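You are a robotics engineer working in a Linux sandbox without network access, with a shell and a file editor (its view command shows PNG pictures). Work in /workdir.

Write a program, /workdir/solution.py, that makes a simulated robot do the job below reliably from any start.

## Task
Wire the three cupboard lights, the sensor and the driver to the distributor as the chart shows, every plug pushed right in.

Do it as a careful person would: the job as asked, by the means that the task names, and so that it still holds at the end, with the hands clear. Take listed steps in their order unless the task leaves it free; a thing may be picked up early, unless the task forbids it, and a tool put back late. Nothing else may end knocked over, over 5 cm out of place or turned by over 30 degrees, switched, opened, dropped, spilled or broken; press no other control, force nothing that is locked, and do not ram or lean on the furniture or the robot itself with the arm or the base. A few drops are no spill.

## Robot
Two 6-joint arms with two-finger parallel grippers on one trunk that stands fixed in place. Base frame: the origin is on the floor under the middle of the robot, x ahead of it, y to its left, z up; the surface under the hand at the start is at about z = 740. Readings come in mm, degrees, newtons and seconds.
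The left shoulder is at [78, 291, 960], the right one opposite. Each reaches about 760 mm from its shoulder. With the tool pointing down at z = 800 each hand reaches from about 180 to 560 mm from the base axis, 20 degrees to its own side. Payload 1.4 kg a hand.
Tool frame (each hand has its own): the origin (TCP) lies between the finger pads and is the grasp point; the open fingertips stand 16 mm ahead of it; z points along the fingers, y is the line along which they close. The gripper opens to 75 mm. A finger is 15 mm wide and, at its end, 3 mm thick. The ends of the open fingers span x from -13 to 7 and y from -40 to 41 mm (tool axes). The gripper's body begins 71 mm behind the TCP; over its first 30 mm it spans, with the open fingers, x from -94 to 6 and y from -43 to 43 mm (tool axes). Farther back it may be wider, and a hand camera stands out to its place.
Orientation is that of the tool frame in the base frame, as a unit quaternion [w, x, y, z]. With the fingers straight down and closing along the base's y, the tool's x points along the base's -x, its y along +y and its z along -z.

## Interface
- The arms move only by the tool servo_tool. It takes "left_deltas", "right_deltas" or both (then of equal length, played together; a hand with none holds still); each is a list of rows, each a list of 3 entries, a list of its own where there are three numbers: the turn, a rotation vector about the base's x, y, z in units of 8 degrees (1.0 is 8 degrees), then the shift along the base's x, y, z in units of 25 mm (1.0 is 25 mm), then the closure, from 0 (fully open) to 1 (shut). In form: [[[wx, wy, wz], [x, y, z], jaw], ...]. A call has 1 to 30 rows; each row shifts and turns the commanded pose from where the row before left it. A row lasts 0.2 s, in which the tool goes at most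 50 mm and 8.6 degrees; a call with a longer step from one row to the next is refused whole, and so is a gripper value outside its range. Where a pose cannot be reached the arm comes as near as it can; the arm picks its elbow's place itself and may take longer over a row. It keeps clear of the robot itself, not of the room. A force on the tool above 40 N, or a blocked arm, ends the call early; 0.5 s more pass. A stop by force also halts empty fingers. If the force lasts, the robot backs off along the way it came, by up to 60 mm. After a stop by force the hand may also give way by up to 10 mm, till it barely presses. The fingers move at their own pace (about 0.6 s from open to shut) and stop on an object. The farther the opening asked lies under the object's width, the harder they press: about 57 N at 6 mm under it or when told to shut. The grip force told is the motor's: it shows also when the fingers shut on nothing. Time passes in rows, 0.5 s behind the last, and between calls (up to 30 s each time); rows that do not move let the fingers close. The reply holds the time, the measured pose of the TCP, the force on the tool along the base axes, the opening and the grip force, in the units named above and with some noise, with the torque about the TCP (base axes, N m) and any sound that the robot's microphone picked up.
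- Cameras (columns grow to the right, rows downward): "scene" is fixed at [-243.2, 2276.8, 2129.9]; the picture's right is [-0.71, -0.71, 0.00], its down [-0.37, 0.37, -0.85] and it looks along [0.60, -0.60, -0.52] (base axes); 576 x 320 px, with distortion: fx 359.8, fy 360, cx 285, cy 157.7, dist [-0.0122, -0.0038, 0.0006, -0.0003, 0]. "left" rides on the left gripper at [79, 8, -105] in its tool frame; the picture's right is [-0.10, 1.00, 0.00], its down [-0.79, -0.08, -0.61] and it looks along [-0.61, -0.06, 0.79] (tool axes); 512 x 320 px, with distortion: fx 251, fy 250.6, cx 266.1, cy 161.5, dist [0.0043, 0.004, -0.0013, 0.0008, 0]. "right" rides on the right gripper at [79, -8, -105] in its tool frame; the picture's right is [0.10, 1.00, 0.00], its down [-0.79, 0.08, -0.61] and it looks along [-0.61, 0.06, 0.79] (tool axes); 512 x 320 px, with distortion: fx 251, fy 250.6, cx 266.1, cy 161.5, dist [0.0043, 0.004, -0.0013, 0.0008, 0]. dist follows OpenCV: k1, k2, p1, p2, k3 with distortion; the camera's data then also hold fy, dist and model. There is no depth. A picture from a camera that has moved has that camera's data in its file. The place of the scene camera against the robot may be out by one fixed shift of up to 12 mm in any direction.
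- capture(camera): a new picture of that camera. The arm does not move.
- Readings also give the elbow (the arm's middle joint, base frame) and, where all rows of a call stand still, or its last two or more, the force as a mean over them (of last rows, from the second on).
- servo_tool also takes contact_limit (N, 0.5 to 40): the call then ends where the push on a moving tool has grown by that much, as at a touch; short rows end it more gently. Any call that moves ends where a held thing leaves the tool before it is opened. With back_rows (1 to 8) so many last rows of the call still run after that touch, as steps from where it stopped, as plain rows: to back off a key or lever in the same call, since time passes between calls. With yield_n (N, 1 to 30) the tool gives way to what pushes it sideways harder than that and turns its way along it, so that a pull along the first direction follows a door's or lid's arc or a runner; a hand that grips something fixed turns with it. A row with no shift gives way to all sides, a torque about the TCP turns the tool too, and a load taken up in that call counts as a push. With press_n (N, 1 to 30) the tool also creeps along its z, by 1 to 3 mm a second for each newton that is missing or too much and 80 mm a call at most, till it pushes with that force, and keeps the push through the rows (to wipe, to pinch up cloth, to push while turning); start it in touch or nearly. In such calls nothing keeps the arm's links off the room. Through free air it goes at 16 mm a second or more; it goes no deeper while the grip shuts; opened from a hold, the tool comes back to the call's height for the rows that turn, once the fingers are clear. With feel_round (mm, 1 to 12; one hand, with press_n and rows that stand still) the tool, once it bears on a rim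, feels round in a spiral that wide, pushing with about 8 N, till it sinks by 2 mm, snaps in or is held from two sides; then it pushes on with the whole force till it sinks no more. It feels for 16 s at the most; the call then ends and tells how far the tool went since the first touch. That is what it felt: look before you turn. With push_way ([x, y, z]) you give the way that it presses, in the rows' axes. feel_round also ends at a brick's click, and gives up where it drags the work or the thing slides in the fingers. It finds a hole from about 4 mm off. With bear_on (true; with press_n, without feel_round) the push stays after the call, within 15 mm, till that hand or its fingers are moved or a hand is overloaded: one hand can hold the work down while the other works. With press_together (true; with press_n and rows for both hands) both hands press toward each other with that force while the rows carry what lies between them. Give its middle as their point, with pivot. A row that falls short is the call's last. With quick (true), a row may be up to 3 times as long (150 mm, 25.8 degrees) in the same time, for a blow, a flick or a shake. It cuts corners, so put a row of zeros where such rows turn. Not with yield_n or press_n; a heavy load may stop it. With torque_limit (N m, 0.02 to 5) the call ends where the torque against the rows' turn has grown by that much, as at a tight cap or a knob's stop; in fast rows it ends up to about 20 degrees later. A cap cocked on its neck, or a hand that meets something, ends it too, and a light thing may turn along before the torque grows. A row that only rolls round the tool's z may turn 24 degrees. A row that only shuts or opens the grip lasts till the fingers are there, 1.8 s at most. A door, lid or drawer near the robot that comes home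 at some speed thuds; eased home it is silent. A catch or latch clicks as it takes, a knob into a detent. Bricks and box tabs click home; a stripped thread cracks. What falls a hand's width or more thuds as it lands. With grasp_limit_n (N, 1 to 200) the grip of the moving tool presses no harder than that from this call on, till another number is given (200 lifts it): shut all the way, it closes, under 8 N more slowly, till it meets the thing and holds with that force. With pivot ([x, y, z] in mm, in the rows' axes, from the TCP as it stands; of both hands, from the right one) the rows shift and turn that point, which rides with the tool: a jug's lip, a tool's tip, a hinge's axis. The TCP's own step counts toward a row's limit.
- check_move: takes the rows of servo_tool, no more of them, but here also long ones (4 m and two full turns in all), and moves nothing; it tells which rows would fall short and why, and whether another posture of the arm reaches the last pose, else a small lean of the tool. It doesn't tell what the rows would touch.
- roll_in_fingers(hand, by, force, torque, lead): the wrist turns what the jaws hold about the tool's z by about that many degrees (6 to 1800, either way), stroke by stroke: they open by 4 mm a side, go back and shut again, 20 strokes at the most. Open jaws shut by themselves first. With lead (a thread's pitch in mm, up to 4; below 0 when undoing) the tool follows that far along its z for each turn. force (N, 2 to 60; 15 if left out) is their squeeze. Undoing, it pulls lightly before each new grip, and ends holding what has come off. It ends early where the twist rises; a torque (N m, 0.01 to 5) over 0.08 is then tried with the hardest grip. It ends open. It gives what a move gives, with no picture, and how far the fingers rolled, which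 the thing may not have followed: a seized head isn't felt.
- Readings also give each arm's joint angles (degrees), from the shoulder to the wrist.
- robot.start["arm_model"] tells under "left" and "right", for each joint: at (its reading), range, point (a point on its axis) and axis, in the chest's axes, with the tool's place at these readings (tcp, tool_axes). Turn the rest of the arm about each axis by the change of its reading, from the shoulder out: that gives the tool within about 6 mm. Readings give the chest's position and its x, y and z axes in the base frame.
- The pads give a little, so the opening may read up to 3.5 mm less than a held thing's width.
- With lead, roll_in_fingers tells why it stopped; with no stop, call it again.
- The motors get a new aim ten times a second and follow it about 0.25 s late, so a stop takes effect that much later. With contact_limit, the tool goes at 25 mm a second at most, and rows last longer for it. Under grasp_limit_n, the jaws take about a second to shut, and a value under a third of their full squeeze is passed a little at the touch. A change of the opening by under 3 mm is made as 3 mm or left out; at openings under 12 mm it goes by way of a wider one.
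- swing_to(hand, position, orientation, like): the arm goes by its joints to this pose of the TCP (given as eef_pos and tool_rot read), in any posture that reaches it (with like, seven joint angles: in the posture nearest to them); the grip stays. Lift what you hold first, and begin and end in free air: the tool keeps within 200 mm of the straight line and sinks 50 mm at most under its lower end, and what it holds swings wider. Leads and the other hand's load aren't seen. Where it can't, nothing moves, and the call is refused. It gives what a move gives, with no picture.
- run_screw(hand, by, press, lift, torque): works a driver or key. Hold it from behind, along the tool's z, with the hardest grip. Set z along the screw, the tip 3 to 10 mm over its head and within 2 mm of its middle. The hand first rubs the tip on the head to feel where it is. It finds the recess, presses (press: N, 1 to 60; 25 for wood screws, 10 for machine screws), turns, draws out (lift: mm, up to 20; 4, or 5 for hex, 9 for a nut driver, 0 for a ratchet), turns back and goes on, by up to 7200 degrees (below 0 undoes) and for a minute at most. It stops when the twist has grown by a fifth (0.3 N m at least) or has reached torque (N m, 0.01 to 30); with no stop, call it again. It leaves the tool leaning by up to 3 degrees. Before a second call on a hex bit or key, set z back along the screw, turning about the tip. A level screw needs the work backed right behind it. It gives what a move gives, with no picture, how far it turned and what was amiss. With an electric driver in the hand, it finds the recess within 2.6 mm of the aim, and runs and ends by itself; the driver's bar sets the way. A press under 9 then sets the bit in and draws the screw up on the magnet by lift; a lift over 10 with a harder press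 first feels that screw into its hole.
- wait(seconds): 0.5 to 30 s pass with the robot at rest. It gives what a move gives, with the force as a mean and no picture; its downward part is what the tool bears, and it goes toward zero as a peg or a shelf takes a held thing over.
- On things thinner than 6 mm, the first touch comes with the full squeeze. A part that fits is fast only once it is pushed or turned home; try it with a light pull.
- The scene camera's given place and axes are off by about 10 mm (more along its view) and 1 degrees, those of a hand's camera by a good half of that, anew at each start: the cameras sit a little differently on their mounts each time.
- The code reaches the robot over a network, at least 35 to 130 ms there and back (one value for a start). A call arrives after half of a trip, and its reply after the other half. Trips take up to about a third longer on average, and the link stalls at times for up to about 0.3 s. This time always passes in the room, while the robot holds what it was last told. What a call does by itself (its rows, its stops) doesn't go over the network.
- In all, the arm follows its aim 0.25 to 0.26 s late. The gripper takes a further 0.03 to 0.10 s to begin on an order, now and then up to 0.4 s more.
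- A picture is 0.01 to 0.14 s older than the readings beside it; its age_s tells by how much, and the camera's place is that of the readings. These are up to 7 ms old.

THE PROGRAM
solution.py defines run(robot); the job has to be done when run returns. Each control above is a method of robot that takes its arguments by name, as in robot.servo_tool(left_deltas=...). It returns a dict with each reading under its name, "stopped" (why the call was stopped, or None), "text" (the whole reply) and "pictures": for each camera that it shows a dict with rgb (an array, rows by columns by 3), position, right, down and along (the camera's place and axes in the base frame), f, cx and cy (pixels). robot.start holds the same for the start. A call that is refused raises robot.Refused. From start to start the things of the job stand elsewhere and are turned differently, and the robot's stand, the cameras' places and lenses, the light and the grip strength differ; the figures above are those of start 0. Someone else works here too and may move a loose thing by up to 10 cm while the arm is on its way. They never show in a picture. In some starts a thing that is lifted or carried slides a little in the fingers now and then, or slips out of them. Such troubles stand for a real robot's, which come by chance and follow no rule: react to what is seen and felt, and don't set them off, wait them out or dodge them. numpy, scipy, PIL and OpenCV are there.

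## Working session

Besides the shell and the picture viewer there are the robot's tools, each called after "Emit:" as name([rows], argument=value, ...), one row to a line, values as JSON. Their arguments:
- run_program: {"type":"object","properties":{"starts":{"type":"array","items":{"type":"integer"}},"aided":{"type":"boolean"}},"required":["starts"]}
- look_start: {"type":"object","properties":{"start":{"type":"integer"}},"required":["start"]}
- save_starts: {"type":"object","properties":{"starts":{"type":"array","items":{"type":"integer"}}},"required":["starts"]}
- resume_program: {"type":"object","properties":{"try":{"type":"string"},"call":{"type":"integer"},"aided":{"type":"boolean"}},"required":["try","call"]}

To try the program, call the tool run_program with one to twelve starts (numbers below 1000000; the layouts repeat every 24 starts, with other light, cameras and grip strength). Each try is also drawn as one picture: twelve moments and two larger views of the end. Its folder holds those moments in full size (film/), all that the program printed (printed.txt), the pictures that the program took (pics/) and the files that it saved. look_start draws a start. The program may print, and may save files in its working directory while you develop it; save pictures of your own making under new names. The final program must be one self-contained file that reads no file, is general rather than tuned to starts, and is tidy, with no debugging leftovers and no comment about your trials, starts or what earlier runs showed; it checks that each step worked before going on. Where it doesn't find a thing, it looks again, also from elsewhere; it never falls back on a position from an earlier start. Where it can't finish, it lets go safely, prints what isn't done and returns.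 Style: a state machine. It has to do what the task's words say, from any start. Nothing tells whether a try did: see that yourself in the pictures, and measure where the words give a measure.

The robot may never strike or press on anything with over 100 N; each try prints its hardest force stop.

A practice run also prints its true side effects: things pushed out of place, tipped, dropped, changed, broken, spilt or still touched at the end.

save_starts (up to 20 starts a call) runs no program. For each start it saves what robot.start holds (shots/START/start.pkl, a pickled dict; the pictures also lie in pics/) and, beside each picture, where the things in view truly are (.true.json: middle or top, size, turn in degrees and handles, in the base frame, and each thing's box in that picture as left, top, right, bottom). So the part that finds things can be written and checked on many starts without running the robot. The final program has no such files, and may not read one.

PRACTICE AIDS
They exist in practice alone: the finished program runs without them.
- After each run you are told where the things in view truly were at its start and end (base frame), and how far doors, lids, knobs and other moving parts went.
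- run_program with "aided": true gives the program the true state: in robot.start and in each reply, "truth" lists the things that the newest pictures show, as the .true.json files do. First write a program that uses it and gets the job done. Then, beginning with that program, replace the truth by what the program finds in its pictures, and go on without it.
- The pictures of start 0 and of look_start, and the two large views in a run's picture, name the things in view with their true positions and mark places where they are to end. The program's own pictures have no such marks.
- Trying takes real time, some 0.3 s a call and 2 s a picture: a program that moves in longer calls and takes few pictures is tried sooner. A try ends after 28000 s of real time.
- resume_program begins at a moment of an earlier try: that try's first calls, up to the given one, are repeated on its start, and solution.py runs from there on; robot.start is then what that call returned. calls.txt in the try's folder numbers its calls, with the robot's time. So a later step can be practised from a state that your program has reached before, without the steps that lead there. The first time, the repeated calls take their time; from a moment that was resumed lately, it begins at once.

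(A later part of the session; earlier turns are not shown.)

```bash
cd /workdir && cat src/h_plans.py src/j_wiring.py
```

```text
# ----------------------------------------------------------------------------------------------------------------
# Plans: how to take a plug, and where to lay it down first if no hand can bring it to its socket as it lies
# ----------------------------------------------------------------------------------------------------------------

OPEN_GAP = 22.0
STOWED, LAID, BOWED = -45.0, -68.0, -120.0  # how far ahead a plug may be put down
BOW_PULL = 45.0  # how far a lead's other plug is at least dragged along when the lead is drawn into a bow
ARCH = -140.0  # the cable of a seated plug hangs over the table up to here
# Where the fingertips may take a plug: to do what, how far along it, how high up, how wide open, at what cost.
Hold = collections.namedtuple("Hold", "action along height gap cost")
BODY_HOLDS = (Hold("PICK", -3.0, 3.0, OPEN_GAP, 0.0), Hold("PICK", -7.0, 4.8, OPEN_GAP, 0.6),
              Hold("PICK", 2.0, 4.8, OPEN_GAP, 0.8))
ASLANT = Hold("PICK", -3.0, 3.0, 29.0, 2.0)  # the closing fingers turn a plug that lies at the edge of reach
END_TO_END = Hold("DRAW", 0.0, 4.9, 36.0, 4.5)  # pinches the corners of a plug that has no room at its sides
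BY_THE_CABLE = Hold("TUG", 0.0, 0.7, 20.0, 4.5)
DRAW, TUGS = 32.0, (70.0, 105.0, 140.0)  # how far a plug is drawn out by its corners, and how far its cable is pulled
TUG_LEANS = ((10, 0), (-10, 0), (30, 0), (42, 0), (25, -12), (25, 12))
CAMERA_BOX = np.array(list(itertools.product((63.0, 95.0), (-26.0, 26.0), (-121.0, -89.0))))


@functools.lru_cache(maxsize=None)
def hand_points(gap):
    """Points all over the fingers, the gripper's body and the camera, in the tool frame."""
    return np.array([a + part * (b - a) for piece in finger_slices(gap) + [CAMERA_BOX]
                     for a, b in itertools.combinations(piece, 2) for part in (0.0, 0.15, 0.35, 0.65, 1.0)])


def seat(board, colour, left, height=SOCKET_HEIGHT, out=0.0, lean=(0.0, 0.0)):
    """A plug with its pin in line with a socket, so far out of it, and leaning by a pitch and a roll."""
    axes = frame(board.heading, *lean)
    return Plug(colour, board.place(PIN[colour] - out, left, height) - (HALF_LENGTH + PIN[colour]) * axes[:, 0], axes)


class Grip:
    """A way to hold a plug: the pose of an arm's tool in the plug's frame."""

    def __init__(self, arm, tcp, tool, hold):
        self.arm, self.tcp, self.tool, self.hold = arm, tcp, tool, hold

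    @classmethod
    def astride(cls, arm, tool, hold, side=0.0):
        """The grip with the fingertips on both sides of a lying plug."""
        tips = [(x, y * hold.gap, FINGERTIP[2]) for x in (FINGER[0][1], FINGER_BACK) for y in (-0.5, 0.5)] @ tool.T
        lowest = vec(tips.mean(0)[:2], tips[:, 2].min())
        return cls(arm, vec(hold.along, side, hold.height - HALF_WIDTH) - lowest, tool, hold)

    def closed(self, tcp, tool, plug):
        """The grip that comes of shutting the fingers in this pose, which centre and straighten the plug."""
        ahead = plug.axes[:, 0] @ tool * [1, 0, 1]
        ahead, side = ahead / norm(ahead), vec(0, np.sign(self.tool[1, 1]), 0)
        axes = np.array([ahead, side, np.cross(ahead, side)])
        return Grip(self.arm, axes @ ((tcp - plug.centre) @ tool * [1, 0, 1]), axes, self.hold)

    def tipped(self, pitch, shift):
        """The same grip on a plug that sits with its nose raised by pitch and its middle moved by shift."""
        spin = frame(0.0, pitch)
        return Grip(self.arm, (self.tcp - shift) @ spin, spin.T @ self.tool, self.hold)

    def likeness(self, other):
        """How much of this grip's failure is to be feared for another: from 0 to 1."""
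        same_spot = (self.hold.action == other.hold.action) * math.exp(-abs(self.hold.along - other.hold.along) / 8.0)
        same_pose = self.arm is other.arm and np.trace(self.tool.T @ other.tool) > 2.8
        return 0.7 * same_spot + 0.3 * same_pose

    def is_holding(self):
        """Whether the fingers stand as far apart as a plug is thick across its faces or its edges."""
        return 10.5 < self.arm.gap < 13.6 or 15.8 < self.arm.gap < 17.8

    def check(self):
        if not self.is_holding():
            raise Trouble("the plug has slipped out")

    def pose(self, plug):
        return plug.place(*self.tcp), plug.axes @ self.tool

    def point(self, along):
        """A point on the plug's axis in the tool frame."""
        return (vec(along, 0, 0) - self.tcp) @ self.tool

    def below(self, plug):
        """The plug in the hand as it would lie on the table straight below."""
        tcp, tool = self.arm.true_pose()
        return Plug(plug.colour, vec((tcp + tool @ self.point(0.0))[:2], TABLE + HALF_WIDTH),
                    frame(heading_of(tool @ self.tool[0])), plug.fit, plug.surety)


class Plan:
    """Take a plug with a grip, then lay it down as goal shows or, with no goal, plug it in with this lean."""

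    def __init__(self, cost, grip, lean=(0.0, 0.0), goal=None):
        self.cost, self.grip, self.lean, self.goal = cost, grip, lean, goal

    def __bool__(self):
        return bool(self.cost < math.inf)


def cheapest(plans):
    return min(plans, key=lambda plan: plan.cost, default=Plan(math.inf, None))


def distance(points, plug, below=0.0, cable=0.0):
    """How near these points come to a plug with so much of its cable, or to the space that reaches so far below."""
    along, left, up = ((points - plug.centre) @ plug.axes).T
    radius = np.interp(-along - HALF_LENGTH, (2.0, 3.0, TAIL), (HALF_WIDTH, 4.0, 3.0))
    return np.maximum.reduce([along - HALF_LENGTH - 2.0, -along - HALF_LENGTH - TAIL - cable, np.abs(left) - radius,
                              up - radius, -up - radius - below]).min()


class Planner:
    """Finds plans for one end's plug among the other plugs, loose and seated. It shuns the grips that have failed."""

    def __init__(self, arms, board, step, plug, loose, seated):
        self.arms, self.board, self.plug, self.loose, self.seated = arms, board, plug, loose, seated
        self.end, self.socket, self.side = step.end, step.socket, math.copysign(1.0, step.socket - step.other_socket)
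        self.behind = plug.colour != RED and self.socket > DRIVER and board.local(plug.centre)[0] > -62.0
        self.handicap = self.cover(plug) + 3.5 * (not step.end.in_sight)
        self.needs_bow = not (step.end.handled or step.end.balks) and self.may_stray(step.other)

    def may_stray(self, other):
        """Whether a lead's other plug could be pushed along the plate and out of reach, unless the lead is bowed."""
        is_loose = other is not None and other.socket is None and other.in_sight
        is_by_plate = is_loose and other.colour == WHITE and self.board.local(other.plug.centre)[0] > STOWED
        return is_by_plate and not any(arm.reaches(other.plug.place(100.0)) for arm in self.arms)

    def cover(self, plug):
        """A cost for a lying plug that is under a seated one, or whose lead runs behind the driver's cable."""
        body, beyond = plug.place(BODY[:, 0]), DRIVER - self.board.local(plug.centre)[1]
        under = sum(np.interp(distance(body, other, 35.0, 20.0), (8.0, 14.0), (6.0, 0.0)) for other in self.seated)
        return under + self.behind * np.interp(beyond, (-35.0, -15.0, 80.0), (0.0, 8.0, 12.0))

    def risk(self, grip):
        failures = sum(failure.likeness(grip) for failure in self.end.failures)
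        return grip.hold.cost + 3.5 * failures + self.handicap * (grip.hold.action != "TUG")

    def turn_needed(self, plug):
        """By how much a plug has to turn to face the board, the way round that leaves no loop in its cable."""
        overshoot = 110.0 if self.end.handled < 4 else 180.0
        return -self.side * ((self.side * (plug.heading - self.board.heading) + overshoot) % 360.0 - overshoot)

    def entries(self):
        return {hold: list(self.ways_in(hold)) for hold in BODY_HOLDS}

    def strain(self, grip, plug):
        """A cost for holding a plug in this pose; infinite where the arm or the room does not allow it."""
        tcp, tool = grip.pose(plug)
        local = hand_points(round(grip.hold.gap))
        points = tcp + local @ tool.T
        margin = 0.04 * (FINGERTIP[2] - local[:, 2])
        loose, seated = [[other for other in plugs if norm(other.centre - tcp) < 150.0]
                         for plugs in (self.loose, self.seated)]
        if ((self.board.clearance(points) < margin).any()
                or any(distance(points, other, 35.0, 3.0) < 1.5 for other in seated)):
            return math.inf
        crowding = sum(np.interp(distance(points, other), (0.0, 2.0, 5.0), (15.0, 2.5, 0.0)) for other in loose)
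        crowding += sum(2.5 * (distance(points, other, 35.0, 20.0) < 1.0) for other in seated)
        return grip.arm.strain(tcp, tool) + crowding

    def way_in(self, grip, pitch=0.0):
        """The best roll with which a grip can push the plug, pitched by so much, into its socket."""
        best = cheapest([])
        for roll in (0, -12, 12, -24, 24, -36, 36):
            if best.cost > 1.2 + abs(roll) / 20.0:
                lean = (pitch, roll)
                ends = [seat(self.board, self.plug.colour, self.socket, out=out, lean=lean) for out in (0.0, 35.0)]
                strain = max(self.strain(grip, end) for end in ends)
                best = cheapest([best, Plan(strain + abs(roll) / 10.0, grip, lean)])
        return best

    def ways_in(self, hold):
        """The grips in which an arm can take the plug to its socket."""
        for arm, tilt in itertools.product(self.arms, (26, 18, 34, 10, 42)):
            plan = self.way_in(Grip.astride(arm, tool_axes(0.0, tilt), hold))
            if plan:
                yield Plan(plan.cost + abs(tilt - 27.0) / 20.0, plan.grip, plan.lean)

    def direct(self):
        """The best plan that takes the plug straight to the socket."""
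        ways = itertools.chain(*self.entries.values()) if abs(self.turn_needed(self.plug)) <= 180.0 else []
        return cheapest(Plan(way.cost + self.risk(way.grip) + self.strain(way.grip, self.plug), way.grip, way.lean)
                        for way in ways)

    def onward(self, goal):
        """What it will cost to take the plug to the socket once it lies in this pose."""
        ways = self.entries[BODY_HOLDS[0]] if abs(self.turn_needed(goal)) <= 180.0 else []
        return min((way.cost + self.strain(way.grip, goal) for way in ways), default=math.inf)

    def grips(self):
        """The grips that can lift the plug, whichever way round, as plans without a goal."""
        poses = [*itertools.product(BODY_HOLDS, (0, 180), (10, -10, 30, 42)),
                 *itertools.product([ASLANT], (-25, 25), (41, 45))]
        for (hold, spin, tilt), arm, roll in itertools.product(poses, self.arms, (0, -14, 14)):
            grip = Grip.astride(arm, tool_axes(spin, tilt, roll), hold)
            yield Plan(self.risk(grip) + abs(tilt - 10) / 30.0 + abs(roll) / 10.0 + self.strain(grip, self.plug), grip)

    def drawings(self):
        """The plans that pinch the plug end to end and draw it off sideways."""
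        for arm, way, tilt in itertools.product(self.arms, (-1.0, 1.0), (40, 30, 48)):
            grip = Grip.astride(arm, tool_axes(90.0 * way, tilt), END_TO_END, -2.0 * way)
            goal = Plug(self.plug.colour, self.plug.place(0.0, -DRAW * way), self.plug.axes)
            if on_table(self.board.local(goal.centre), 22.0):
                strain = max(self.strain(grip, self.plug), arm.strain(*grip.pose(goal)))
                yield Plan(self.risk(grip) + abs(tilt - 40) / 20.0 + strain + self.cover(goal), grip, goal=goal)

    def tugs(self, scan, other, taut):
        """The plans that take the cable where it is clearly seen and pull the plug out by it."""
        board, plug, ways = self.board, self.plug, [180] if self.needs_bow else range(0, 360, 30)
        stage = board.place(-100.0, self.socket, plug.centre[2])
        reach = 190.0 if any(arm.reaches(plug.centre) for arm in self.arms) else 290.0
        for spot in scan.cable(plug, reach) if self.end.in_sight or plug.colour != WHITE else []:
            length, pulls = norm(spot.centre - plug.centre), []
            for pull in (span * level(board.heading + angle) for span in TUGS for angle in ways):
                way = spot.centre + pull - plug.centre
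                gain = norm(way) - length
                slack = CABLE[plug.colour] - length - norm(spot.centre + pull - other.centre) if taut else math.inf
                if on_table(board.local(spot.centre + pull), 25.0) and slack > 0.0 and gain > 25.0:
                    goal = Plug(plug.colour, plug.centre + gain * way / norm(way), plug.axes)
                    waste = norm(pull) - 0.7 * gain
                    pulls.append((norm(goal.centre - stage) / 150.0 + waste / 100.0 + self.cover(goal), pull))
            if not pulls:
                continue
            cost, pull = min(pulls, key=lambda each: each[0])
            cost += length / 150.0 + 1.0 - spot.fit + self.cover(spot)
            cost += 8.0 * scan.clutter(spot.place(*np.meshgrid(np.arange(-15.0, 16.0, 3.0), (-13, -10, -7, 7, 10, 13))))
            hold, goal = BY_THE_CABLE._replace(along=-length), Plug(plug.colour, plug.centre + pull, plug.axes)
            for arm, spin, (tilt, roll) in itertools.product(self.arms, (0, 180), TUG_LEANS):
                tcp, tool = Grip.astride(arm, tool_axes(spin, tilt, roll), BY_THE_CABLE).pose(spot)
                grip = Grip(arm, (tcp - plug.centre) @ plug.axes, plug.axes.T @ tool, hold)
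                strain = max(self.strain(grip, plug), arm.strain(*grip.pose(goal)))
                yield Plan(self.risk(grip) + cost + abs(roll) / 15.0 + strain, grip, goal=goal)

    def places(self, scan, anchor, taut, arches, stow):
        """Poses to lay the plug down in, each with a cost for the cable's bend, its pull and what lies there.

        The arches are the sockets of other leads. To stow the plug is to lay it close before its own socket.
        """
        board, plug = self.board, self.plug
        footprint = np.meshgrid(np.arange(-24.0, 30.0, 3.0), np.arange(-18.0, 19.0, 3.0))
        needed, limit = self.turn_needed(plug), STOWED if stow else BOWED if self.needs_bow else LAID
        widest = abs(needed) + 10.0 if abs(needed) <= 180.0 else 120.0
        for angle in [0.0, *np.copysign(np.arange(20.0, widest, 15.0), needed)]:
            chord = 110.0 * np.sinc(angle / 360.0)
            natural = plug.centre - 110.0 * level(plug.heading) + chord * level(plug.heading + angle / 2)
            middle = board.place(STOWED - 1.0, self.socket, plug.centre[2]) if stow else natural
            bend = abs(needed - angle) / 40.0 if stow else abs(angle) / 60.0
            for shift in itertools.product(np.arange(-7, 8) * (10.0 if stow else 20.0), repeat=2):
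                goal = Plug(plug.colour, middle + board.axes @ vec(shift, 0.0), frame(plug.heading + angle))
                local = board.local(goal.centre)
                stretch = -math.inf if anchor is None else norm(goal.place(-HALF_LENGTH - TAIL - 25.0) - anchor) + 25.0
                stretch -= CABLE[plug.colour]
                fits = stretch > BOW_PULL if self.needs_bow else not (taut and stretch > -25.0)
                if fits and local[0] < limit and on_table(local, 40.0):
                    covered = (local[0] > ARCH) * sum(max(60.0 - abs(local[1] - left), 0.0) for left in arches) / 8.0
                    yield (norm(shift) / 35.0 + bend + covered + max(stretch, 0.0) / 60.0
                           + 40.0 * scan.clutter(goal.place(*footprint))
                           + 5.0 * any(norm(other.centre - goal.centre) < 40.0 for other in self.loose)), goal

    def detour(self, plans, places):
        """A plan that lays the plug where it can go on to its socket, or else on the way to such a place."""
        plans = sorted(filter(None, plans), key=lambda plan: plan.cost)
        plans = [plan for arm, way in itertools.product(self.arms, (-1, 1)) for plan in
                 [each for each in plans if each.grip.arm is arm and way * each.grip.tool[1, 1] > 0][:3]]
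        closed = [plan.grip.closed(*plan.grip.pose(self.plug), self.plug) for plan in plans]

        def carry(cost, goal):
            return cheapest(Plan(cost + plan.cost + self.strain(grip, goal), plan.grip, goal=goal)
                            for plan, grip in zip(plans, closed))

        best, least = cheapest([]), cheapest(plans).cost
        places = sorted(places, key=lambda place: place[0])
        for cost, goal in places:
            if cost + least >= best.cost - 1.0:
                break
            plan = carry(cost, goal)
            if plan.cost < best.cost:
                spring = math.copysign(5.0 + abs(wrap(goal.heading - self.plug.heading)) / 6.0, -self.turn_needed(goal))
                sprung = Plug(goal.colour, goal.centre, frame(goal.heading + spring))
                plan.cost += max(self.onward(goal), self.onward(sprung))
                best = cheapest([best, plan])
        if best:
            return best
        stage = self.board.place(-110.0, self.socket)
        places = [(0.3 * cost + norm(goal.centre - stage) / 40.0 + abs(self.turn_needed(goal)) / 20.0, goal)
                  for cost, goal in places if norm(goal.centre - self.plug.centre) > 30.0]
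        return next(filter(None, (carry(*place) for place in sorted(places, key=lambda place: place[0]))), best)
# ----------------------------------------------------------------------------------------------------------------
# The wiring: which plugs belong to one lead, and which socket each of them is to go to
# ----------------------------------------------------------------------------------------------------------------

LEAST_FIT = {WHITE: 0.8, BLACK: 0.55, RED: 0.95}
# One piece of the work: an end, the socket that it goes to, and the same for its lead's other end (None at the driver).
Step = collections.namedtuple("Step", "end socket other other_socket")


class End:
    """One end of a lead: its plug as last seen, or the socket that it sits in."""

    def __init__(self, colour):
        self.colour, self.plug, self.socket, self.step = colour, None, None, None
        self.in_sight = self.snapped = False
        self.handled = self.balks = self.misses = self.reseats = 0
        self.failures, self.failed_at = [], None

    def mistrust(self, grip):
        """Counts a grip as a failure until the plug is lifted or seen to have left its place."""
        self.failures.append(grip)
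        self.failed_at = self.plug.centre

    def doubt(self, plug):
        """A cost for taking a plug to be this end's, by how far it would have moved and turned."""
        if not self.plug:
            return 9.0
        turned = min(abs(wrap(self.plug.heading - plug.heading)), 60.0)
        return math.sqrt(norm(self.plug.centre - plug.centre) + 0.5 * turned)

    def see(self, plug):
        """Takes a new sighting of the plug, weighing its direction against the one that was known."""
        if self.plug and norm(self.plug.centre - plug.centre) < 30.0:
            plug.surety += 0.6 * self.plug.surety * (plug.axes[:, 0] @ self.plug.axes[:, 0])
        if self.failures and norm(self.failed_at - plug.centre) > 30.0:
            self.failures = self.failures[-1:]
        self.plug, self.in_sight = plug if plug.surety >= 0 else plug.reversed(), True


def pairings(items):
    """All ways to split the items into pairs."""
    if not items:
        yield []
    for k in range(1, len(items)):
        for rest in pairings(items[1:k] + items[k + 1:]):
            yield [(items[0], items[k])] + rest


class Wiring:
    """What is known of the five leads."""

    def __init__(self, board, chart):
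        self.board = board
        self.circuits = sorted(((TERMINALS[chart[lamp]], lamp) for lamp in LAMPS), reverse=True)
        self.ends = [End(colour) for colour in [WHITE] * 6 + [BLACK] * 2 + [RED]]
        self.misfit = np.full((6, 6), 0.5 * WORST_MISFIT)

    def loose(self, colour=None):
        return [end for end in self.ends if end.socket is None and colour in (None, end.colour)]

    def seated(self):
        return [end for end in self.ends if end.socket is not None]

    def unseat(self, end):
        print(f"A {end.colour} plug has come out of its socket.")
        note("OUT", end.socket)  #DBG
        end.plug, end.socket = Plug(end.colour, self.board.place(-60.0, end.socket, TABLE), np.eye(3)), None
        end.snapped, end.reseats = False, 0

    def may_be_seated(self, plug):
        """Whether what looks like a plug on the table is where a seated one of its colour shows from above."""
        ahead, left = self.board.local(plug.centre)[:2]
        sockets = [end.socket for end in self.seated() if end.colour == plug.colour]
        return ahead > -28.0 and any(abs(left - socket) < 18.0 for socket in sockets)

    def update(self, scan, is_empty):
        """Recognises the loose plugs in a new scan and follows the white cables between them.

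        One plug too many on the table may have been pulled out: is_empty looks at the socket that an end was put in.
        """
        for colour in COLOURS:
            found = [plug for plug in scan.plugs(colour)
                     if plug.fit > LEAST_FIT[colour] * (1.0 + self.may_be_seated(plug))]
            for end in self.seated():
                if end.colour == colour and len(found) > len(self.loose(colour)):
                    if scan.tail(seat(self.board, colour, end.socket)) < 0.0 and is_empty(end):
                        self.unseat(end)
            ends = self.loose(colour)
            note("scan", colour, len(ends), [(self.board.local(p.centre)[:2].round().tolist(), round(p.heading), round(float(p.fit), 1), round(float(p.surety), 1)) for p in found[:len(ends) + 1]])  #DBG
            found = found[:len(ends)]
            doubts = np.reshape([end.doubt(plug) for end in ends for plug in found], (len(ends), len(found)))
            for end in ends:
                end.in_sight = False
            for row, column in zip(*optimize.linear_sum_assignment(doubts)):
                ends[row].see(found[column])
        seen = [k for k, end in enumerate(self.ends[:6]) if end.socket is None and end.in_sight]
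        if len(seen) > 1:
            misfits = scan.misfits([self.ends[k].plug for k in seen])
            traced, pairs = misfits.min(1) < 0.6 * WORST_MISFIT, np.ix_(seen, seen)
            self.misfit[pairs] += 0.5 * (traced | traced[:, None]) * (misfits - self.misfit[pairs])

    def where(self, end):
        """Where an end is, as (ahead, left)."""
        if end.socket is not None:
            return vec(0.0, end.socket)
        return self.board.local(end.plug.centre)[:2] if end.plug else vec(TABLE_FRONT, 0.0)

    def share_out(self, leads, circuits):
        """Gives each circuit a lead, as a step for each of its ends; empty if the seated ends do not allow it.

        The leads that lie nearer to the board get the earlier circuits, so that none ends under those wired before it.
        """
        options, ways_round = [], itertools.product((1, -1), repeat=len(leads))
        for order, flips in itertools.product(itertools.permutations(leads), ways_round):
            shares = [[Step(lead[::flip][k], circuit[k], lead[::flip][1 - k], circuit[1 - k]) for k in (0, 1)]
                      for lead, flip, circuit in zip(order, flips, circuits)]
            if all(step.end.socket in (None, step.socket) for share in shares for step in share):
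                cost = sum(rank * self.where(step.end)[0] + (self.where(step.end)[1] - step.socket) ** 2 / 5000.0
                           for rank, share in enumerate(shares) for step in share)
                options.append((cost, shares))
        return min(options, key=lambda option: option[0], default=(math.inf, []))[1]

    def steps(self):
        """The steps that are left, in their order, and by how much the white plugs' pairing beats the next best.

        The lights' terminals go first, from the left, and then the lights, from the right: so no lead has to be
        carried over one that lies on it. The sensor follows, and the driver is last.
        """
        options = []
        for pairs in pairings(list(range(6))):
            shares = self.share_out([[self.ends[k] for k in pair] for pair in pairs], self.circuits)
            if shares:
                options.append((sum(self.misfit[pair] for pair in pairs), shares))
        (cost, lights), (next_cost, _), *_ = sorted(options + [(math.inf, [])], key=lambda option: option[0])
        terminals, lamps = zip(*lights)
        steps = [*terminals, *sorted(lamps, key=lambda step: step.socket),
                 *self.share_out([self.ends[6:8]], [(TERMINALS["S"], SENSOR)])[0],
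                 Step(self.ends[8], TERMINALS["IN"], None, DRIVER)]
        return [step for step in steps if step.end.socket is None], next_cost - cost

    def is_in_the_way(self, step, first):
        """Whether a step's plug would be covered or shut out from its socket by the cable of the first step."""
        ahead, left = self.where(step.end)
        if step.end in (first.end, first.other):
            return False
        if step.end.colour == WHITE:
            return ahead > ARCH and abs(left - first.socket) < 40.0
        enclosed = (step.socket - first.socket) * (step.socket - first.other_socket) < 0
        return enclosed and (left - first.socket) * np.sign(step.socket - first.socket) < 35.0
```

```bash
cd /workdir && cat src/d_motion.py src/b_arm.py
```

```text
# ----------------------------------------------------------------------------------------------------------------
# Motion: straight paths, and the joints' friction taken out by feed-forward and by closing the loop
# ----------------------------------------------------------------------------------------------------------------

FRICTION = vec(0.22, 0.65, 0.52, 0.45, 0.36, 0.33)
STICKINESS = vec(0.12, 0.17, 0.28, 0.22, 0.13, 0.15)
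STIFFNESS = vec(80.0, 80.0, 80.0, 10.0, 10.0, 10.0)  # N m per radian
MOST_LAG = np.degrees(1.0 / STIFFNESS) + FRICTION  # a nudge leans on what it may touch with 1 N m at the most
MOST_ROWS, ROW_TURN, ELBOW_TURN = 30, 7.0, 3.0
CRUISE = TABLE + 90.0
SNAG = 14.0  # N
GAZE = vec(-0.39, 0.0, 0.92)  # in the tool frame: where the camera sees past the fingers


class Trouble(Exception):
    """A step did not work out."""


class Rig:
    """Moves the arms and takes their pictures."""

    def __init__(self, robot):
        self.robot = robot
        self.arms = [Arm(robot.start, hand) for hand in HANDS]
        self.parked, self.heard = set(), ""

    @staticmethod
    def rows_between(arm, start, end, shift, angle):
        """How many rows of so long a shift or so wide an angle lead from one posture to another."""
        (a, a_tool), (b, b_tool) = arm.chain.forward(start)[:2], arm.chain.forward(end)[:2]
        return max(norm(b - a) / shift, math.degrees(norm(rotvec_of(b_tool @ a_tool.T))) / angle, 1e-6)

    def play(self, arm, aims, **limits):
        """Commands these motor angles, one to a row. Returns why the rows ended early, if they did."""
        steps = zip(np.vstack([arm.aim, aims]), aims)
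        aims = [q for a, b in steps for q in np.linspace(a, b, 2 + int(self.rows_between(arm, a, b, 46.0, 8.2)))[1:]]
        for first in range(0, len(aims), MOST_ROWS):
            part = np.vstack([arm.aim, aims[first:first + MOST_ROWS]])
            poses = [arm.chain.forward(q)[:2] for q in part]
            rows = [[(np.degrees(rotvec_of(tool @ rot.T)) / 8.0).tolist(), ((tcp - at) / 25.0).tolist(), arm.jaw]
                    for (at, rot), (tcp, tool) in zip(poses, poses[1:])]
            try:
                reply = self.robot.servo_tool(**{arm.hand + "_deltas": rows}, **limits)
            except self.robot.Refused as refusal:
                raise Trouble(f"a move was refused: {refusal}") from refusal
            arm.aim = part[-1]
            for each in self.arms:
                each.read(reply)
            self.heard += str(reply.get("heard") or "")
            stopped = reply["stopped"] or ("out of reach" if "out of reach" in reply["text"] else None)
            if stopped and "the measured one" in stopped:
                arm.aim = arm.q.copy()
            elif stopped:
                line = np.vstack([np.linspace(a, b, 20) for a, b in zip(part, part[1:])])
                arm.aim = line[norm(line - arm.q, 1).argmin()]
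            if stopped:
                return stopped
        return None

    def path(self, arm, poses, speed):
        """Motor angles, a row apart, that lead on straight lines by way of these poses of the tool to the last one."""
        knots, rows = [arm.q], [0.0]
        for number, (tcp, tool) in enumerate(poses, 1):
            start, (goal, miss) = knots[-1], arm.solve(tcp, tool)
            if miss > (3.0 if number == len(poses) else 30.0):
                raise Trouble(f"the {arm.hand} hand cannot reach {np.round(tcp).tolist()}")
            origin = arm.true_pose(start)[0]
            for part in np.linspace(0, 1, 2 + int(norm(tcp - origin) / 25 + np.abs(goal - start).max() / 12))[1:]:
                q = start + part * (goal - start)
                at, rot = origin + part * (tcp - origin), arm.true_pose(q)[1]
                straight, miss = arm.solve(at, rot, q)
                if part < 1.0 and arm.evasion(straight).any():
                    straight, miss = arm.solve(at + arm.evasion(straight), rot, q)
                knots.append(straight if miss < 1.0 else q)
                stretch = abs(min(knots[-1][2], SLOW_ELBOW) - min(knots[-2][2], SLOW_ELBOW))
                rows.append(rows[-1] + max(self.rows_between(arm, *knots[-2:], speed, ROW_TURN), stretch / ELBOW_TURN))
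        pace = np.cumsum([0.5] + [1.0] * math.ceil(rows[-1] - 1.3) + [0.55, 0.25])
        return np.transpose([np.interp(pace / pace[-1] * rows[-1], rows, joint) for joint in np.transpose(knots)])

    def follow(self, arm, path, **limits):
        """Plays a path with each joint's aim ahead of it by that joint's friction."""
        way, aims = np.clip((arm.aim - arm.q) / FRICTION, -1, 1), []
        for before, q in zip(np.vstack([arm.q, path]), path):
            way = np.clip(way + (q - before) / 0.06, -1, 1)
            aims.append(q + FRICTION * way)
        stopped = self.play(arm, aims, **limits)
        if not stopped:
            drift = arm.aim - arm.q - FRICTION * way
            arm.aim = arm.aim - drift * (0.2 if np.abs(drift).max() < 1.2 else 1.0)
        return stopped

    def move(self, arm, *poses, speed=38.0):
        """Goes through these poses of the tool, in free air."""
        stopped = self.follow(arm, self.path(arm, poses, speed))
        if stopped:
            raise Trouble(f"the {arm.hand} arm was stopped: {stopped}")

    def tow(self, arm, *poses, speed):
        """Goes through these poses among the leads, and back the way it came if one of them holds the hand."""
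        path, done, halts = self.path(arm, poses, speed), 0, 0
        places = np.array([arm.true_pose(q)[0] for q in path])
        while self.follow(arm, path[done:], contact_limit=SNAG):
            reached = (norm(places - arm.true_pose()[0], 1) + 0.3 * norm(path - arm.q, 1)).argmin()
            done, halts = reached, halts + 1 if reached <= done + 1 else 1
            note("   halt", done, len(path), arm.force)  #DBG
            if halts > 1:
                self.follow(arm, path[done::-1], contact_limit=SNAG)
                raise Trouble(f"a lead holds the {arm.hand} hand back")

    def settle(self, arm, tcp, tool, tolerance, axes, tip=FINGERTIP, nudges=10):
        """Nudges the joints that promise most until a point of the tool is in place, along the given axes."""
        scale = np.diag(1.0 / vec(tolerance)) @ axes.T
        for attempt in range(nudges + 1):
            at, rot = arm.true_pose()
            points, joints = arm.chain.forward(arm.q)[2:]
            error = vec(scale @ (tcp + tool @ tip - at - rot @ tip), np.degrees(rotvec_of(tool @ rot.T)) / 2.5)
            note("   settle", attempt, error.round(1))  #DBG
            if norm(error) < 1.0 + 0.06 * attempt or attempt == nudges:
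                return norm(error) < 2.0
            effect = np.vstack([scale @ np.radians(np.cross(joints, at + rot @ tip - points)).T, joints.T / 2.5])
            plans = []
            for used in itertools.product((0.0, 1.0), repeat=6):
                part = effect * used
                step = np.linalg.solve(part.T @ part + 0.05 * np.eye(6), part.T @ error)
                plans.append((3.0 * norm(error - part @ step) ** 2 + norm(part * STICKINESS) ** 2, step))
            step = min(plans[1:], key=lambda plan: plan[0])[1]
            way, lag = np.sign(step) * (np.abs(step) > 0.01), arm.aim - arm.q
            lag = np.where(way, way * np.maximum(0.8 * FRICTION, way * lag), np.clip(lag, -FRICTION / 2, FRICTION / 2))
            aim = arm.q + step + np.clip(lag, -MOST_LAG, MOST_LAG)
            if self.play(arm, np.linspace(arm.aim, aim, 3 + int(np.abs(step).max()))[1:]):
                return False

    def loaded(self, arm, tool, tip, force):
        """The motor angles that hold a point of the tool where it is, in these axes and against this force."""
        at, rot = arm.true_pose()
        q = arm.solve(at + (rot - tool) @ tip, tool, arm.q)[0]
        at, rot, points, axes = arm.chain.forward(q)
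        return q + np.degrees(np.cross(axes, (at + rot @ tip - points) / 1000.0) @ force / STIFFNESS)

    def ramp(self, arm, *aims, pace=2.5):
        """Leads the motors' aims evenly through these angles, by so many degrees a row at the most."""
        rows = [arm.aim]
        for aim in aims:
            rows += list(np.linspace(rows[-1], aim, 2 + int(np.abs(aim - rows[-1]).max() / pace))[1:])
        return self.play(arm, rows[1:])

    def grip(self, arm, gap):
        """Opens or shuts the fingers where they are."""
        arm.set_gap(gap)
        self.play(arm, [arm.aim] * 3)

    def squeeze(self, arm, force):
        self.play(arm, [arm.aim] * 2, grasp_limit_n=force)

    def travel(self, arm, tcp, tool):
        """Goes to a pose by way of the cruising height."""
        at, rot = arm.true_pose()
        over = vec(tcp[:2], max(tcp[2], CRUISE))
        way = [(vec(at[:2], CRUISE), rot)] if at[2] < CRUISE - 10.0 else []
        self.parked.discard(arm)
        self.move(arm, *way, (over, tool))
        if tcp[2] < CRUISE:
            self.move(arm, (tcp, tool), speed=20.0)

    def park(self, arm):
        if arm not in self.parked:
            self.travel(arm, vec(230.0, 430.0 * arm.side, 1000.0), tool_axes(30.0 * arm.side))
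            self.parked.add(arm)

    def reach(self, arm, tcp, tool):
        """Goes to a pose after the other arm has made room."""
        self.park(self.arms[1 - self.arms.index(arm)])
        self.travel(arm, tcp, tool)

    def look(self, arm):
        picture = self.robot.capture(camera=arm.hand)["pictures"][arm.hand]
        arm.read_picture(picture)
        return View(picture, arm)

    def behold(self, arms, point, heading, tilt, distance):
        """A view of a point from as near to this direction as one of the arms gets, or None."""
        options = []
        for swing, lean, (rank, arm) in itertools.product((0, -20, 20, -45, 45), (0, 12, -10, 25, 40), enumerate(arms)):
            tool = tool_axes(heading + swing, tilt + lean)
            tcp = point - tool @ (arm.eye + distance * GAZE)
            options.append((math.hypot(swing, lean) / 20.0 + 0.4 * rank, arm, tcp, tool))
        best, least = None, math.inf
        for cost, arm, tcp, tool in sorted(options, key=lambda option: option[0]):
            if cost < least and tcp[2] > BOX_TOP + 25.0:
                cost += max(arm.strain(tcp, tool) - 1.0, 0.0)
                best, least = ((arm, tcp, tool), cost) if cost < least else (best, least)
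        if best:
            self.reach(*best)
        return best and self.look(best[0])
# ----------------------------------------------------------------------------------------------------------------
# The arm: kinematics, a model of how the hand truly lies, and motion
# ----------------------------------------------------------------------------------------------------------------

JOINTS = [0, 1, 3, 4, 5, 6]
# The model's unknowns: joint offsets, sag under gravity, turn and distance of the camera, shift and lean of the mount.
OFFSET, SAG, CAMERA_TURN, CAMERA_RANGE = slice(0, 6), slice(6, 10), slice(10, 13), 13
SHIFT, LEAN = slice(14, 17), slice(17, 19)
MODEL_MEAN = vec(0.0, 0.1, 0.25, np.zeros(3), 0.2, 0.0, 1.9, 3.4, np.zeros(3), 0.4, 0.0, 0.0, 0.3, 0.0, -0.95)
MODEL_SPREAD = vec(0.9, 0.4, 0.4, 2.0, 2.0, 2.5, 0.1, 0.15, 0.4, 0.8, 0.4, 0.4, 1.0, 1.1, [2.0] * 3, 0.2, 0.4)
GEAR_PLAY = vec(0.18, 0.07, 0.0, 0.0, 0.05, 0.04)
SHOULDER_ROOM, FULL_GAP = 190.0, 75.0
STRAIGHT_ELBOW, SLOW_ELBOW = 32.0, 50.0  # the links stop following the motor at the one, and trail it from the other
PLATFORM = vec(200.0, 0.0, 898.0)  # the hand's bulges (camera, gripper's body, fingers) stay ahead of it or above
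BULGES = np.array([(70, 0, -133), (-63, -29, -69), (-63, 29, -69), (0, -15, 0), (0, 15, 0)], float)


class Chain:
    """The kinematics of one arm, as its motors read it."""

    def __init__(self, start, hand):
        model = start["arm_model"][hand]
        chest, axes = vec(start["chest position"]), nearest_rotation(np.transpose(start["chest axes"]))
        self.at, self.range = vec(model["at"])[JOINTS], np.array(model["range"], float)[JOINTS]
        self.points = np.array(model["point"], float)[JOINTS] @ axes.T + chest
        self.axes = np.array(model["axis"], float)[JOINTS] @ axes.T
        self.axes /= norm(self.axes, 1)[:, None]
        self.tcp = axes @ vec(model["tcp"]) + chest
        self.tool = axes @ nearest_rotation(np.transpose(model["tool_axes"]))

    def forward(self, q):
        """The tool's place and axes, and a point on each joint's axis with that axis."""
        rot, shift = np.eye(3), np.zeros(3)
        points, axes = np.empty((6, 3)), np.empty((6, 3))
        for j, angle in enumerate(np.radians(q - self.at)):
            points[j], axes[j] = rot @ self.points[j] + shift, rot @ self.axes[j]
            rot = rot @ turn(self.axes[j] * angle)
            shift = points[j] - rot @ self.points[j]
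        return rot @ self.tcp + shift, rot @ self.tool, points, axes

    def guess(self, tcp, tool):
        """The first posture, swung toward this place and with the hand turned to these axes."""
        swing = wrap(heading_of(tcp - self.points[0]) - heading_of(self.tcp - self.points[0]))
        spin = heading_of(tool[:, 1]) - heading_of(self.tool[:, 1]) - swing
        return wrap(self.at + vec(swing, np.zeros(4), spin) * self.axes[:, 2])

    def inverse(self, tcp, tool, guess=None):
        """The joint angles nearest to guess for this pose, and by how much they miss it."""
        q, miss = self.guess(tcp, tool) if guess is None else vec(guess), np.inf
        for _ in range(40):
            at, rot, points, axes = self.forward(q)
            error = vec(tcp - at, 200.0 * rotvec_of(tool @ rot.T))
            miss, before = norm(error), miss
            if miss < 0.02 or abs(before - miss) < 0.002 * miss:
                break
            jacobian = np.vstack([np.einsum("jab,jb->aj", skew(axes), at - points), 200.0 * axes.T])
            step = np.degrees(jacobian.T @ np.linalg.solve(jacobian @ jacobian.T + 25.0 * np.eye(6), error))
            q = np.clip(q + step * min(1.0, 20.0 / np.abs(step).max()), self.range[:, 0], self.range[:, 1])
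        return q, miss

    def load(self, q):
        """The torque of gravity on each joint, in units of the hand's weight at 300 mm."""
        tcp, tool, points, axes = self.forward(q)
        masses = ((1, (points[1] + points[2]) / 2, 1.0), (2, (points[2] + points[3]) / 2, 0.8), (3, points[3], 0.4),
                  (5, tcp + tool @ [-15.0, 0.0, -110.0], 1.0))
        torque = np.zeros(6)
        for last, centre, mass in masses:
            arm = centre - points[:last + 1]
            torque[:last + 1] += mass * (axes[:last + 1, 1] * arm[:, 0] - axes[:last + 1, 0] * arm[:, 1])
        return torque / 300.0


class Arm:
    """What is known about one arm: its readings, the pose last commanded and the model of its errors."""

    def __init__(self, start, hand):
        self.hand, self.side = hand, 1.0 if hand == "left" else -1.0
        self.chain = Chain(start, hand)
        self.model = MODEL_MEAN.copy()
        self.read(start)
        self.aim = self.q.copy()
        self.jaw = 0.0
        picture = start["pictures"][hand]
        tcp, tool = self.chain.forward(self.q)[:2]
        self.lens_axes = nearest_rotation(tool.T @ np.transpose([picture[k] for k in ("right", "down", "along")]))
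        self.eye = self.told_eye = tool.T @ (vec(picture["position"]) - tcp)
        self.hand_margin = 22

    def read(self, reply):
        joints = vec(reply[self.hand + "_joint angles"])[JOINTS]
        tcp, tool = vec(reply[self.hand + "_eef_pos"]), from_quaternion(reply[self.hand + "_tool_rot"])
        at, rot, points, axes = self.chain.forward(joints)
        jacobian = np.vstack([np.einsum("jab,jb->aj", skew(axes), at - points) / 0.15, axes.T / 0.0012])
        error = vec((tcp - at) / 0.15, rotvec_of(tool @ rot.T) / 0.0012)
        self.q = joints + np.degrees(np.linalg.solve(jacobian.T @ jacobian + np.eye(6) / 0.0008 ** 2,
                                                     jacobian.T @ error))
        self.gap, self.force = float(reply[self.hand + "_finger_gap"]), vec(reply[self.hand + "_ft_force"])

    def read_picture(self, picture):
        """Takes the posture from the camera's place, since the arm creeps on for a moment after a move."""
        tool = nearest_rotation(np.transpose([picture[k] for k in ("right", "down", "along")])) @ self.lens_axes.T
        self.q = self.chain.inverse(vec(picture["position"]) - tool @ self.told_eye, tool, self.q)[0]

    def set_gap(self, gap):
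        """Sets the opening that the fingers take in the next move."""
        self.jaw = float(np.clip(1.0 - gap / FULL_GAP, 0.0, 1.0))

    def posture(self):
        return self.q - GEAR_PLAY * np.tanh(4.0 * (self.aim - self.q))

    def bend(self, q):
        """How far the links stand from the angles that their motors read."""
        return self.model[OFFSET] + vec(0.0, self.model[SAG], 0.0) * self.chain.load(q)

    def mount(self):
        """The turn and the shift that take the arm from where it is told to stand to where it does."""
        lean, foot = turn(np.radians(vec(self.model[LEAN], 0.0))), self.chain.points[0]
        return lean, foot - lean @ foot + self.model[SHIFT]

    def true_pose(self, q=None):
        q = self.posture() if q is None else q
        (tcp, tool), (lean, shift) = self.chain.forward(q + self.bend(q))[:2], self.mount()
        return lean @ tcp + shift, lean @ tool

    def solve(self, tcp, tool, guess=None):
        """The motor angles that truly give this pose, and by how much they miss it."""
        lean, shift = self.mount()
        links, miss = self.chain.inverse((tcp - shift) @ lean, lean.T @ tool, guess)
        return links - self.bend(links - self.bend(links)), miss

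    def evasion(self, q):
        """The shortest shift that takes the hand off the robot's own platform in this posture."""
        tcp, tool = self.chain.forward(q)[:2]
        depths = (PLATFORM - tcp - BULGES @ tool.T)[:, ::2]
        ahead, up = depths[(depths > 0.0).all(1)].max(0, initial=0.0)
        return vec(ahead, 0, 0) if ahead < up else vec(0, 0, up)

    def strain(self, tcp, tool):
        """A cost for a pose that grows near the joints' ends and as the arm stretches; infinite out of reach."""
        q, miss = self.solve(tcp, tool)
        spare = min((q - self.chain.range[:, 0]).min(), (self.chain.range[:, 1] - q).min(), q[2] - STRAIGHT_ELBOW)
        if miss > 0.5 or spare < 2.0 or self.evasion(q).any():
            return math.inf
        shoulder, wrist = self.chain.forward(q)[2][[0, 5]]
        if min(norm((tcp - shoulder)[:2]), norm((wrist - shoulder)[:2])) < SHOULDER_ROOM:
            return math.inf
        return 5.0 / spare + max(SLOW_ELBOW + 10.0 - q[2], 0.0) / 20.0

    def reaches(self, point):
        """Whether the fingers get to a place on the table when they slant toward it."""
        slant = tool_axes(heading_of(point - self.chain.points[0]), 42.0)
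        return self.strain(point - slant @ FINGERTIP, slant) < math.inf

    def camera(self):
        """The camera's place and axes in the tool frame; it is turned about the fingertips, which it sees."""
        spin, lever = turn(np.radians(self.model[CAMERA_TURN])), self.eye - FINGERTIP
        return FINGERTIP + spin @ lever * (1.0 + self.model[CAMERA_RANGE] / norm(lever)), spin @ self.lens_axes

    def camera_jacobian(self, view):
        """How the camera shifts (mm) and turns (radians) with each unknown of the model."""
        points, axes = self.chain.forward(view.posture + self.bend(view.posture))[2:]
        unit = math.radians(1.0)
        jacobian = np.zeros((6, len(self.model)))
        jacobian[:, OFFSET] = unit * np.hstack([np.cross(axes, view.eye - points), axes]).T
        jacobian[:, SAG] = jacobian[:, 1:5] * self.chain.load(view.posture)[1:5]
        lever = view.eye - view.tcp - view.tool @ FINGERTIP
        jacobian[:, CAMERA_TURN] = unit * np.hstack([np.cross(view.tool.T, lever), view.tool.T]).T
        jacobian[:3, CAMERA_RANGE] = lever / norm(lever)
        jacobian[:3, SHIFT] = np.eye(3)
        jacobian[:, LEAN] = unit * np.hstack([np.cross(np.eye(2, 3), view.eye - points[0]), np.eye(2, 3)]).T
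        return jacobian
```

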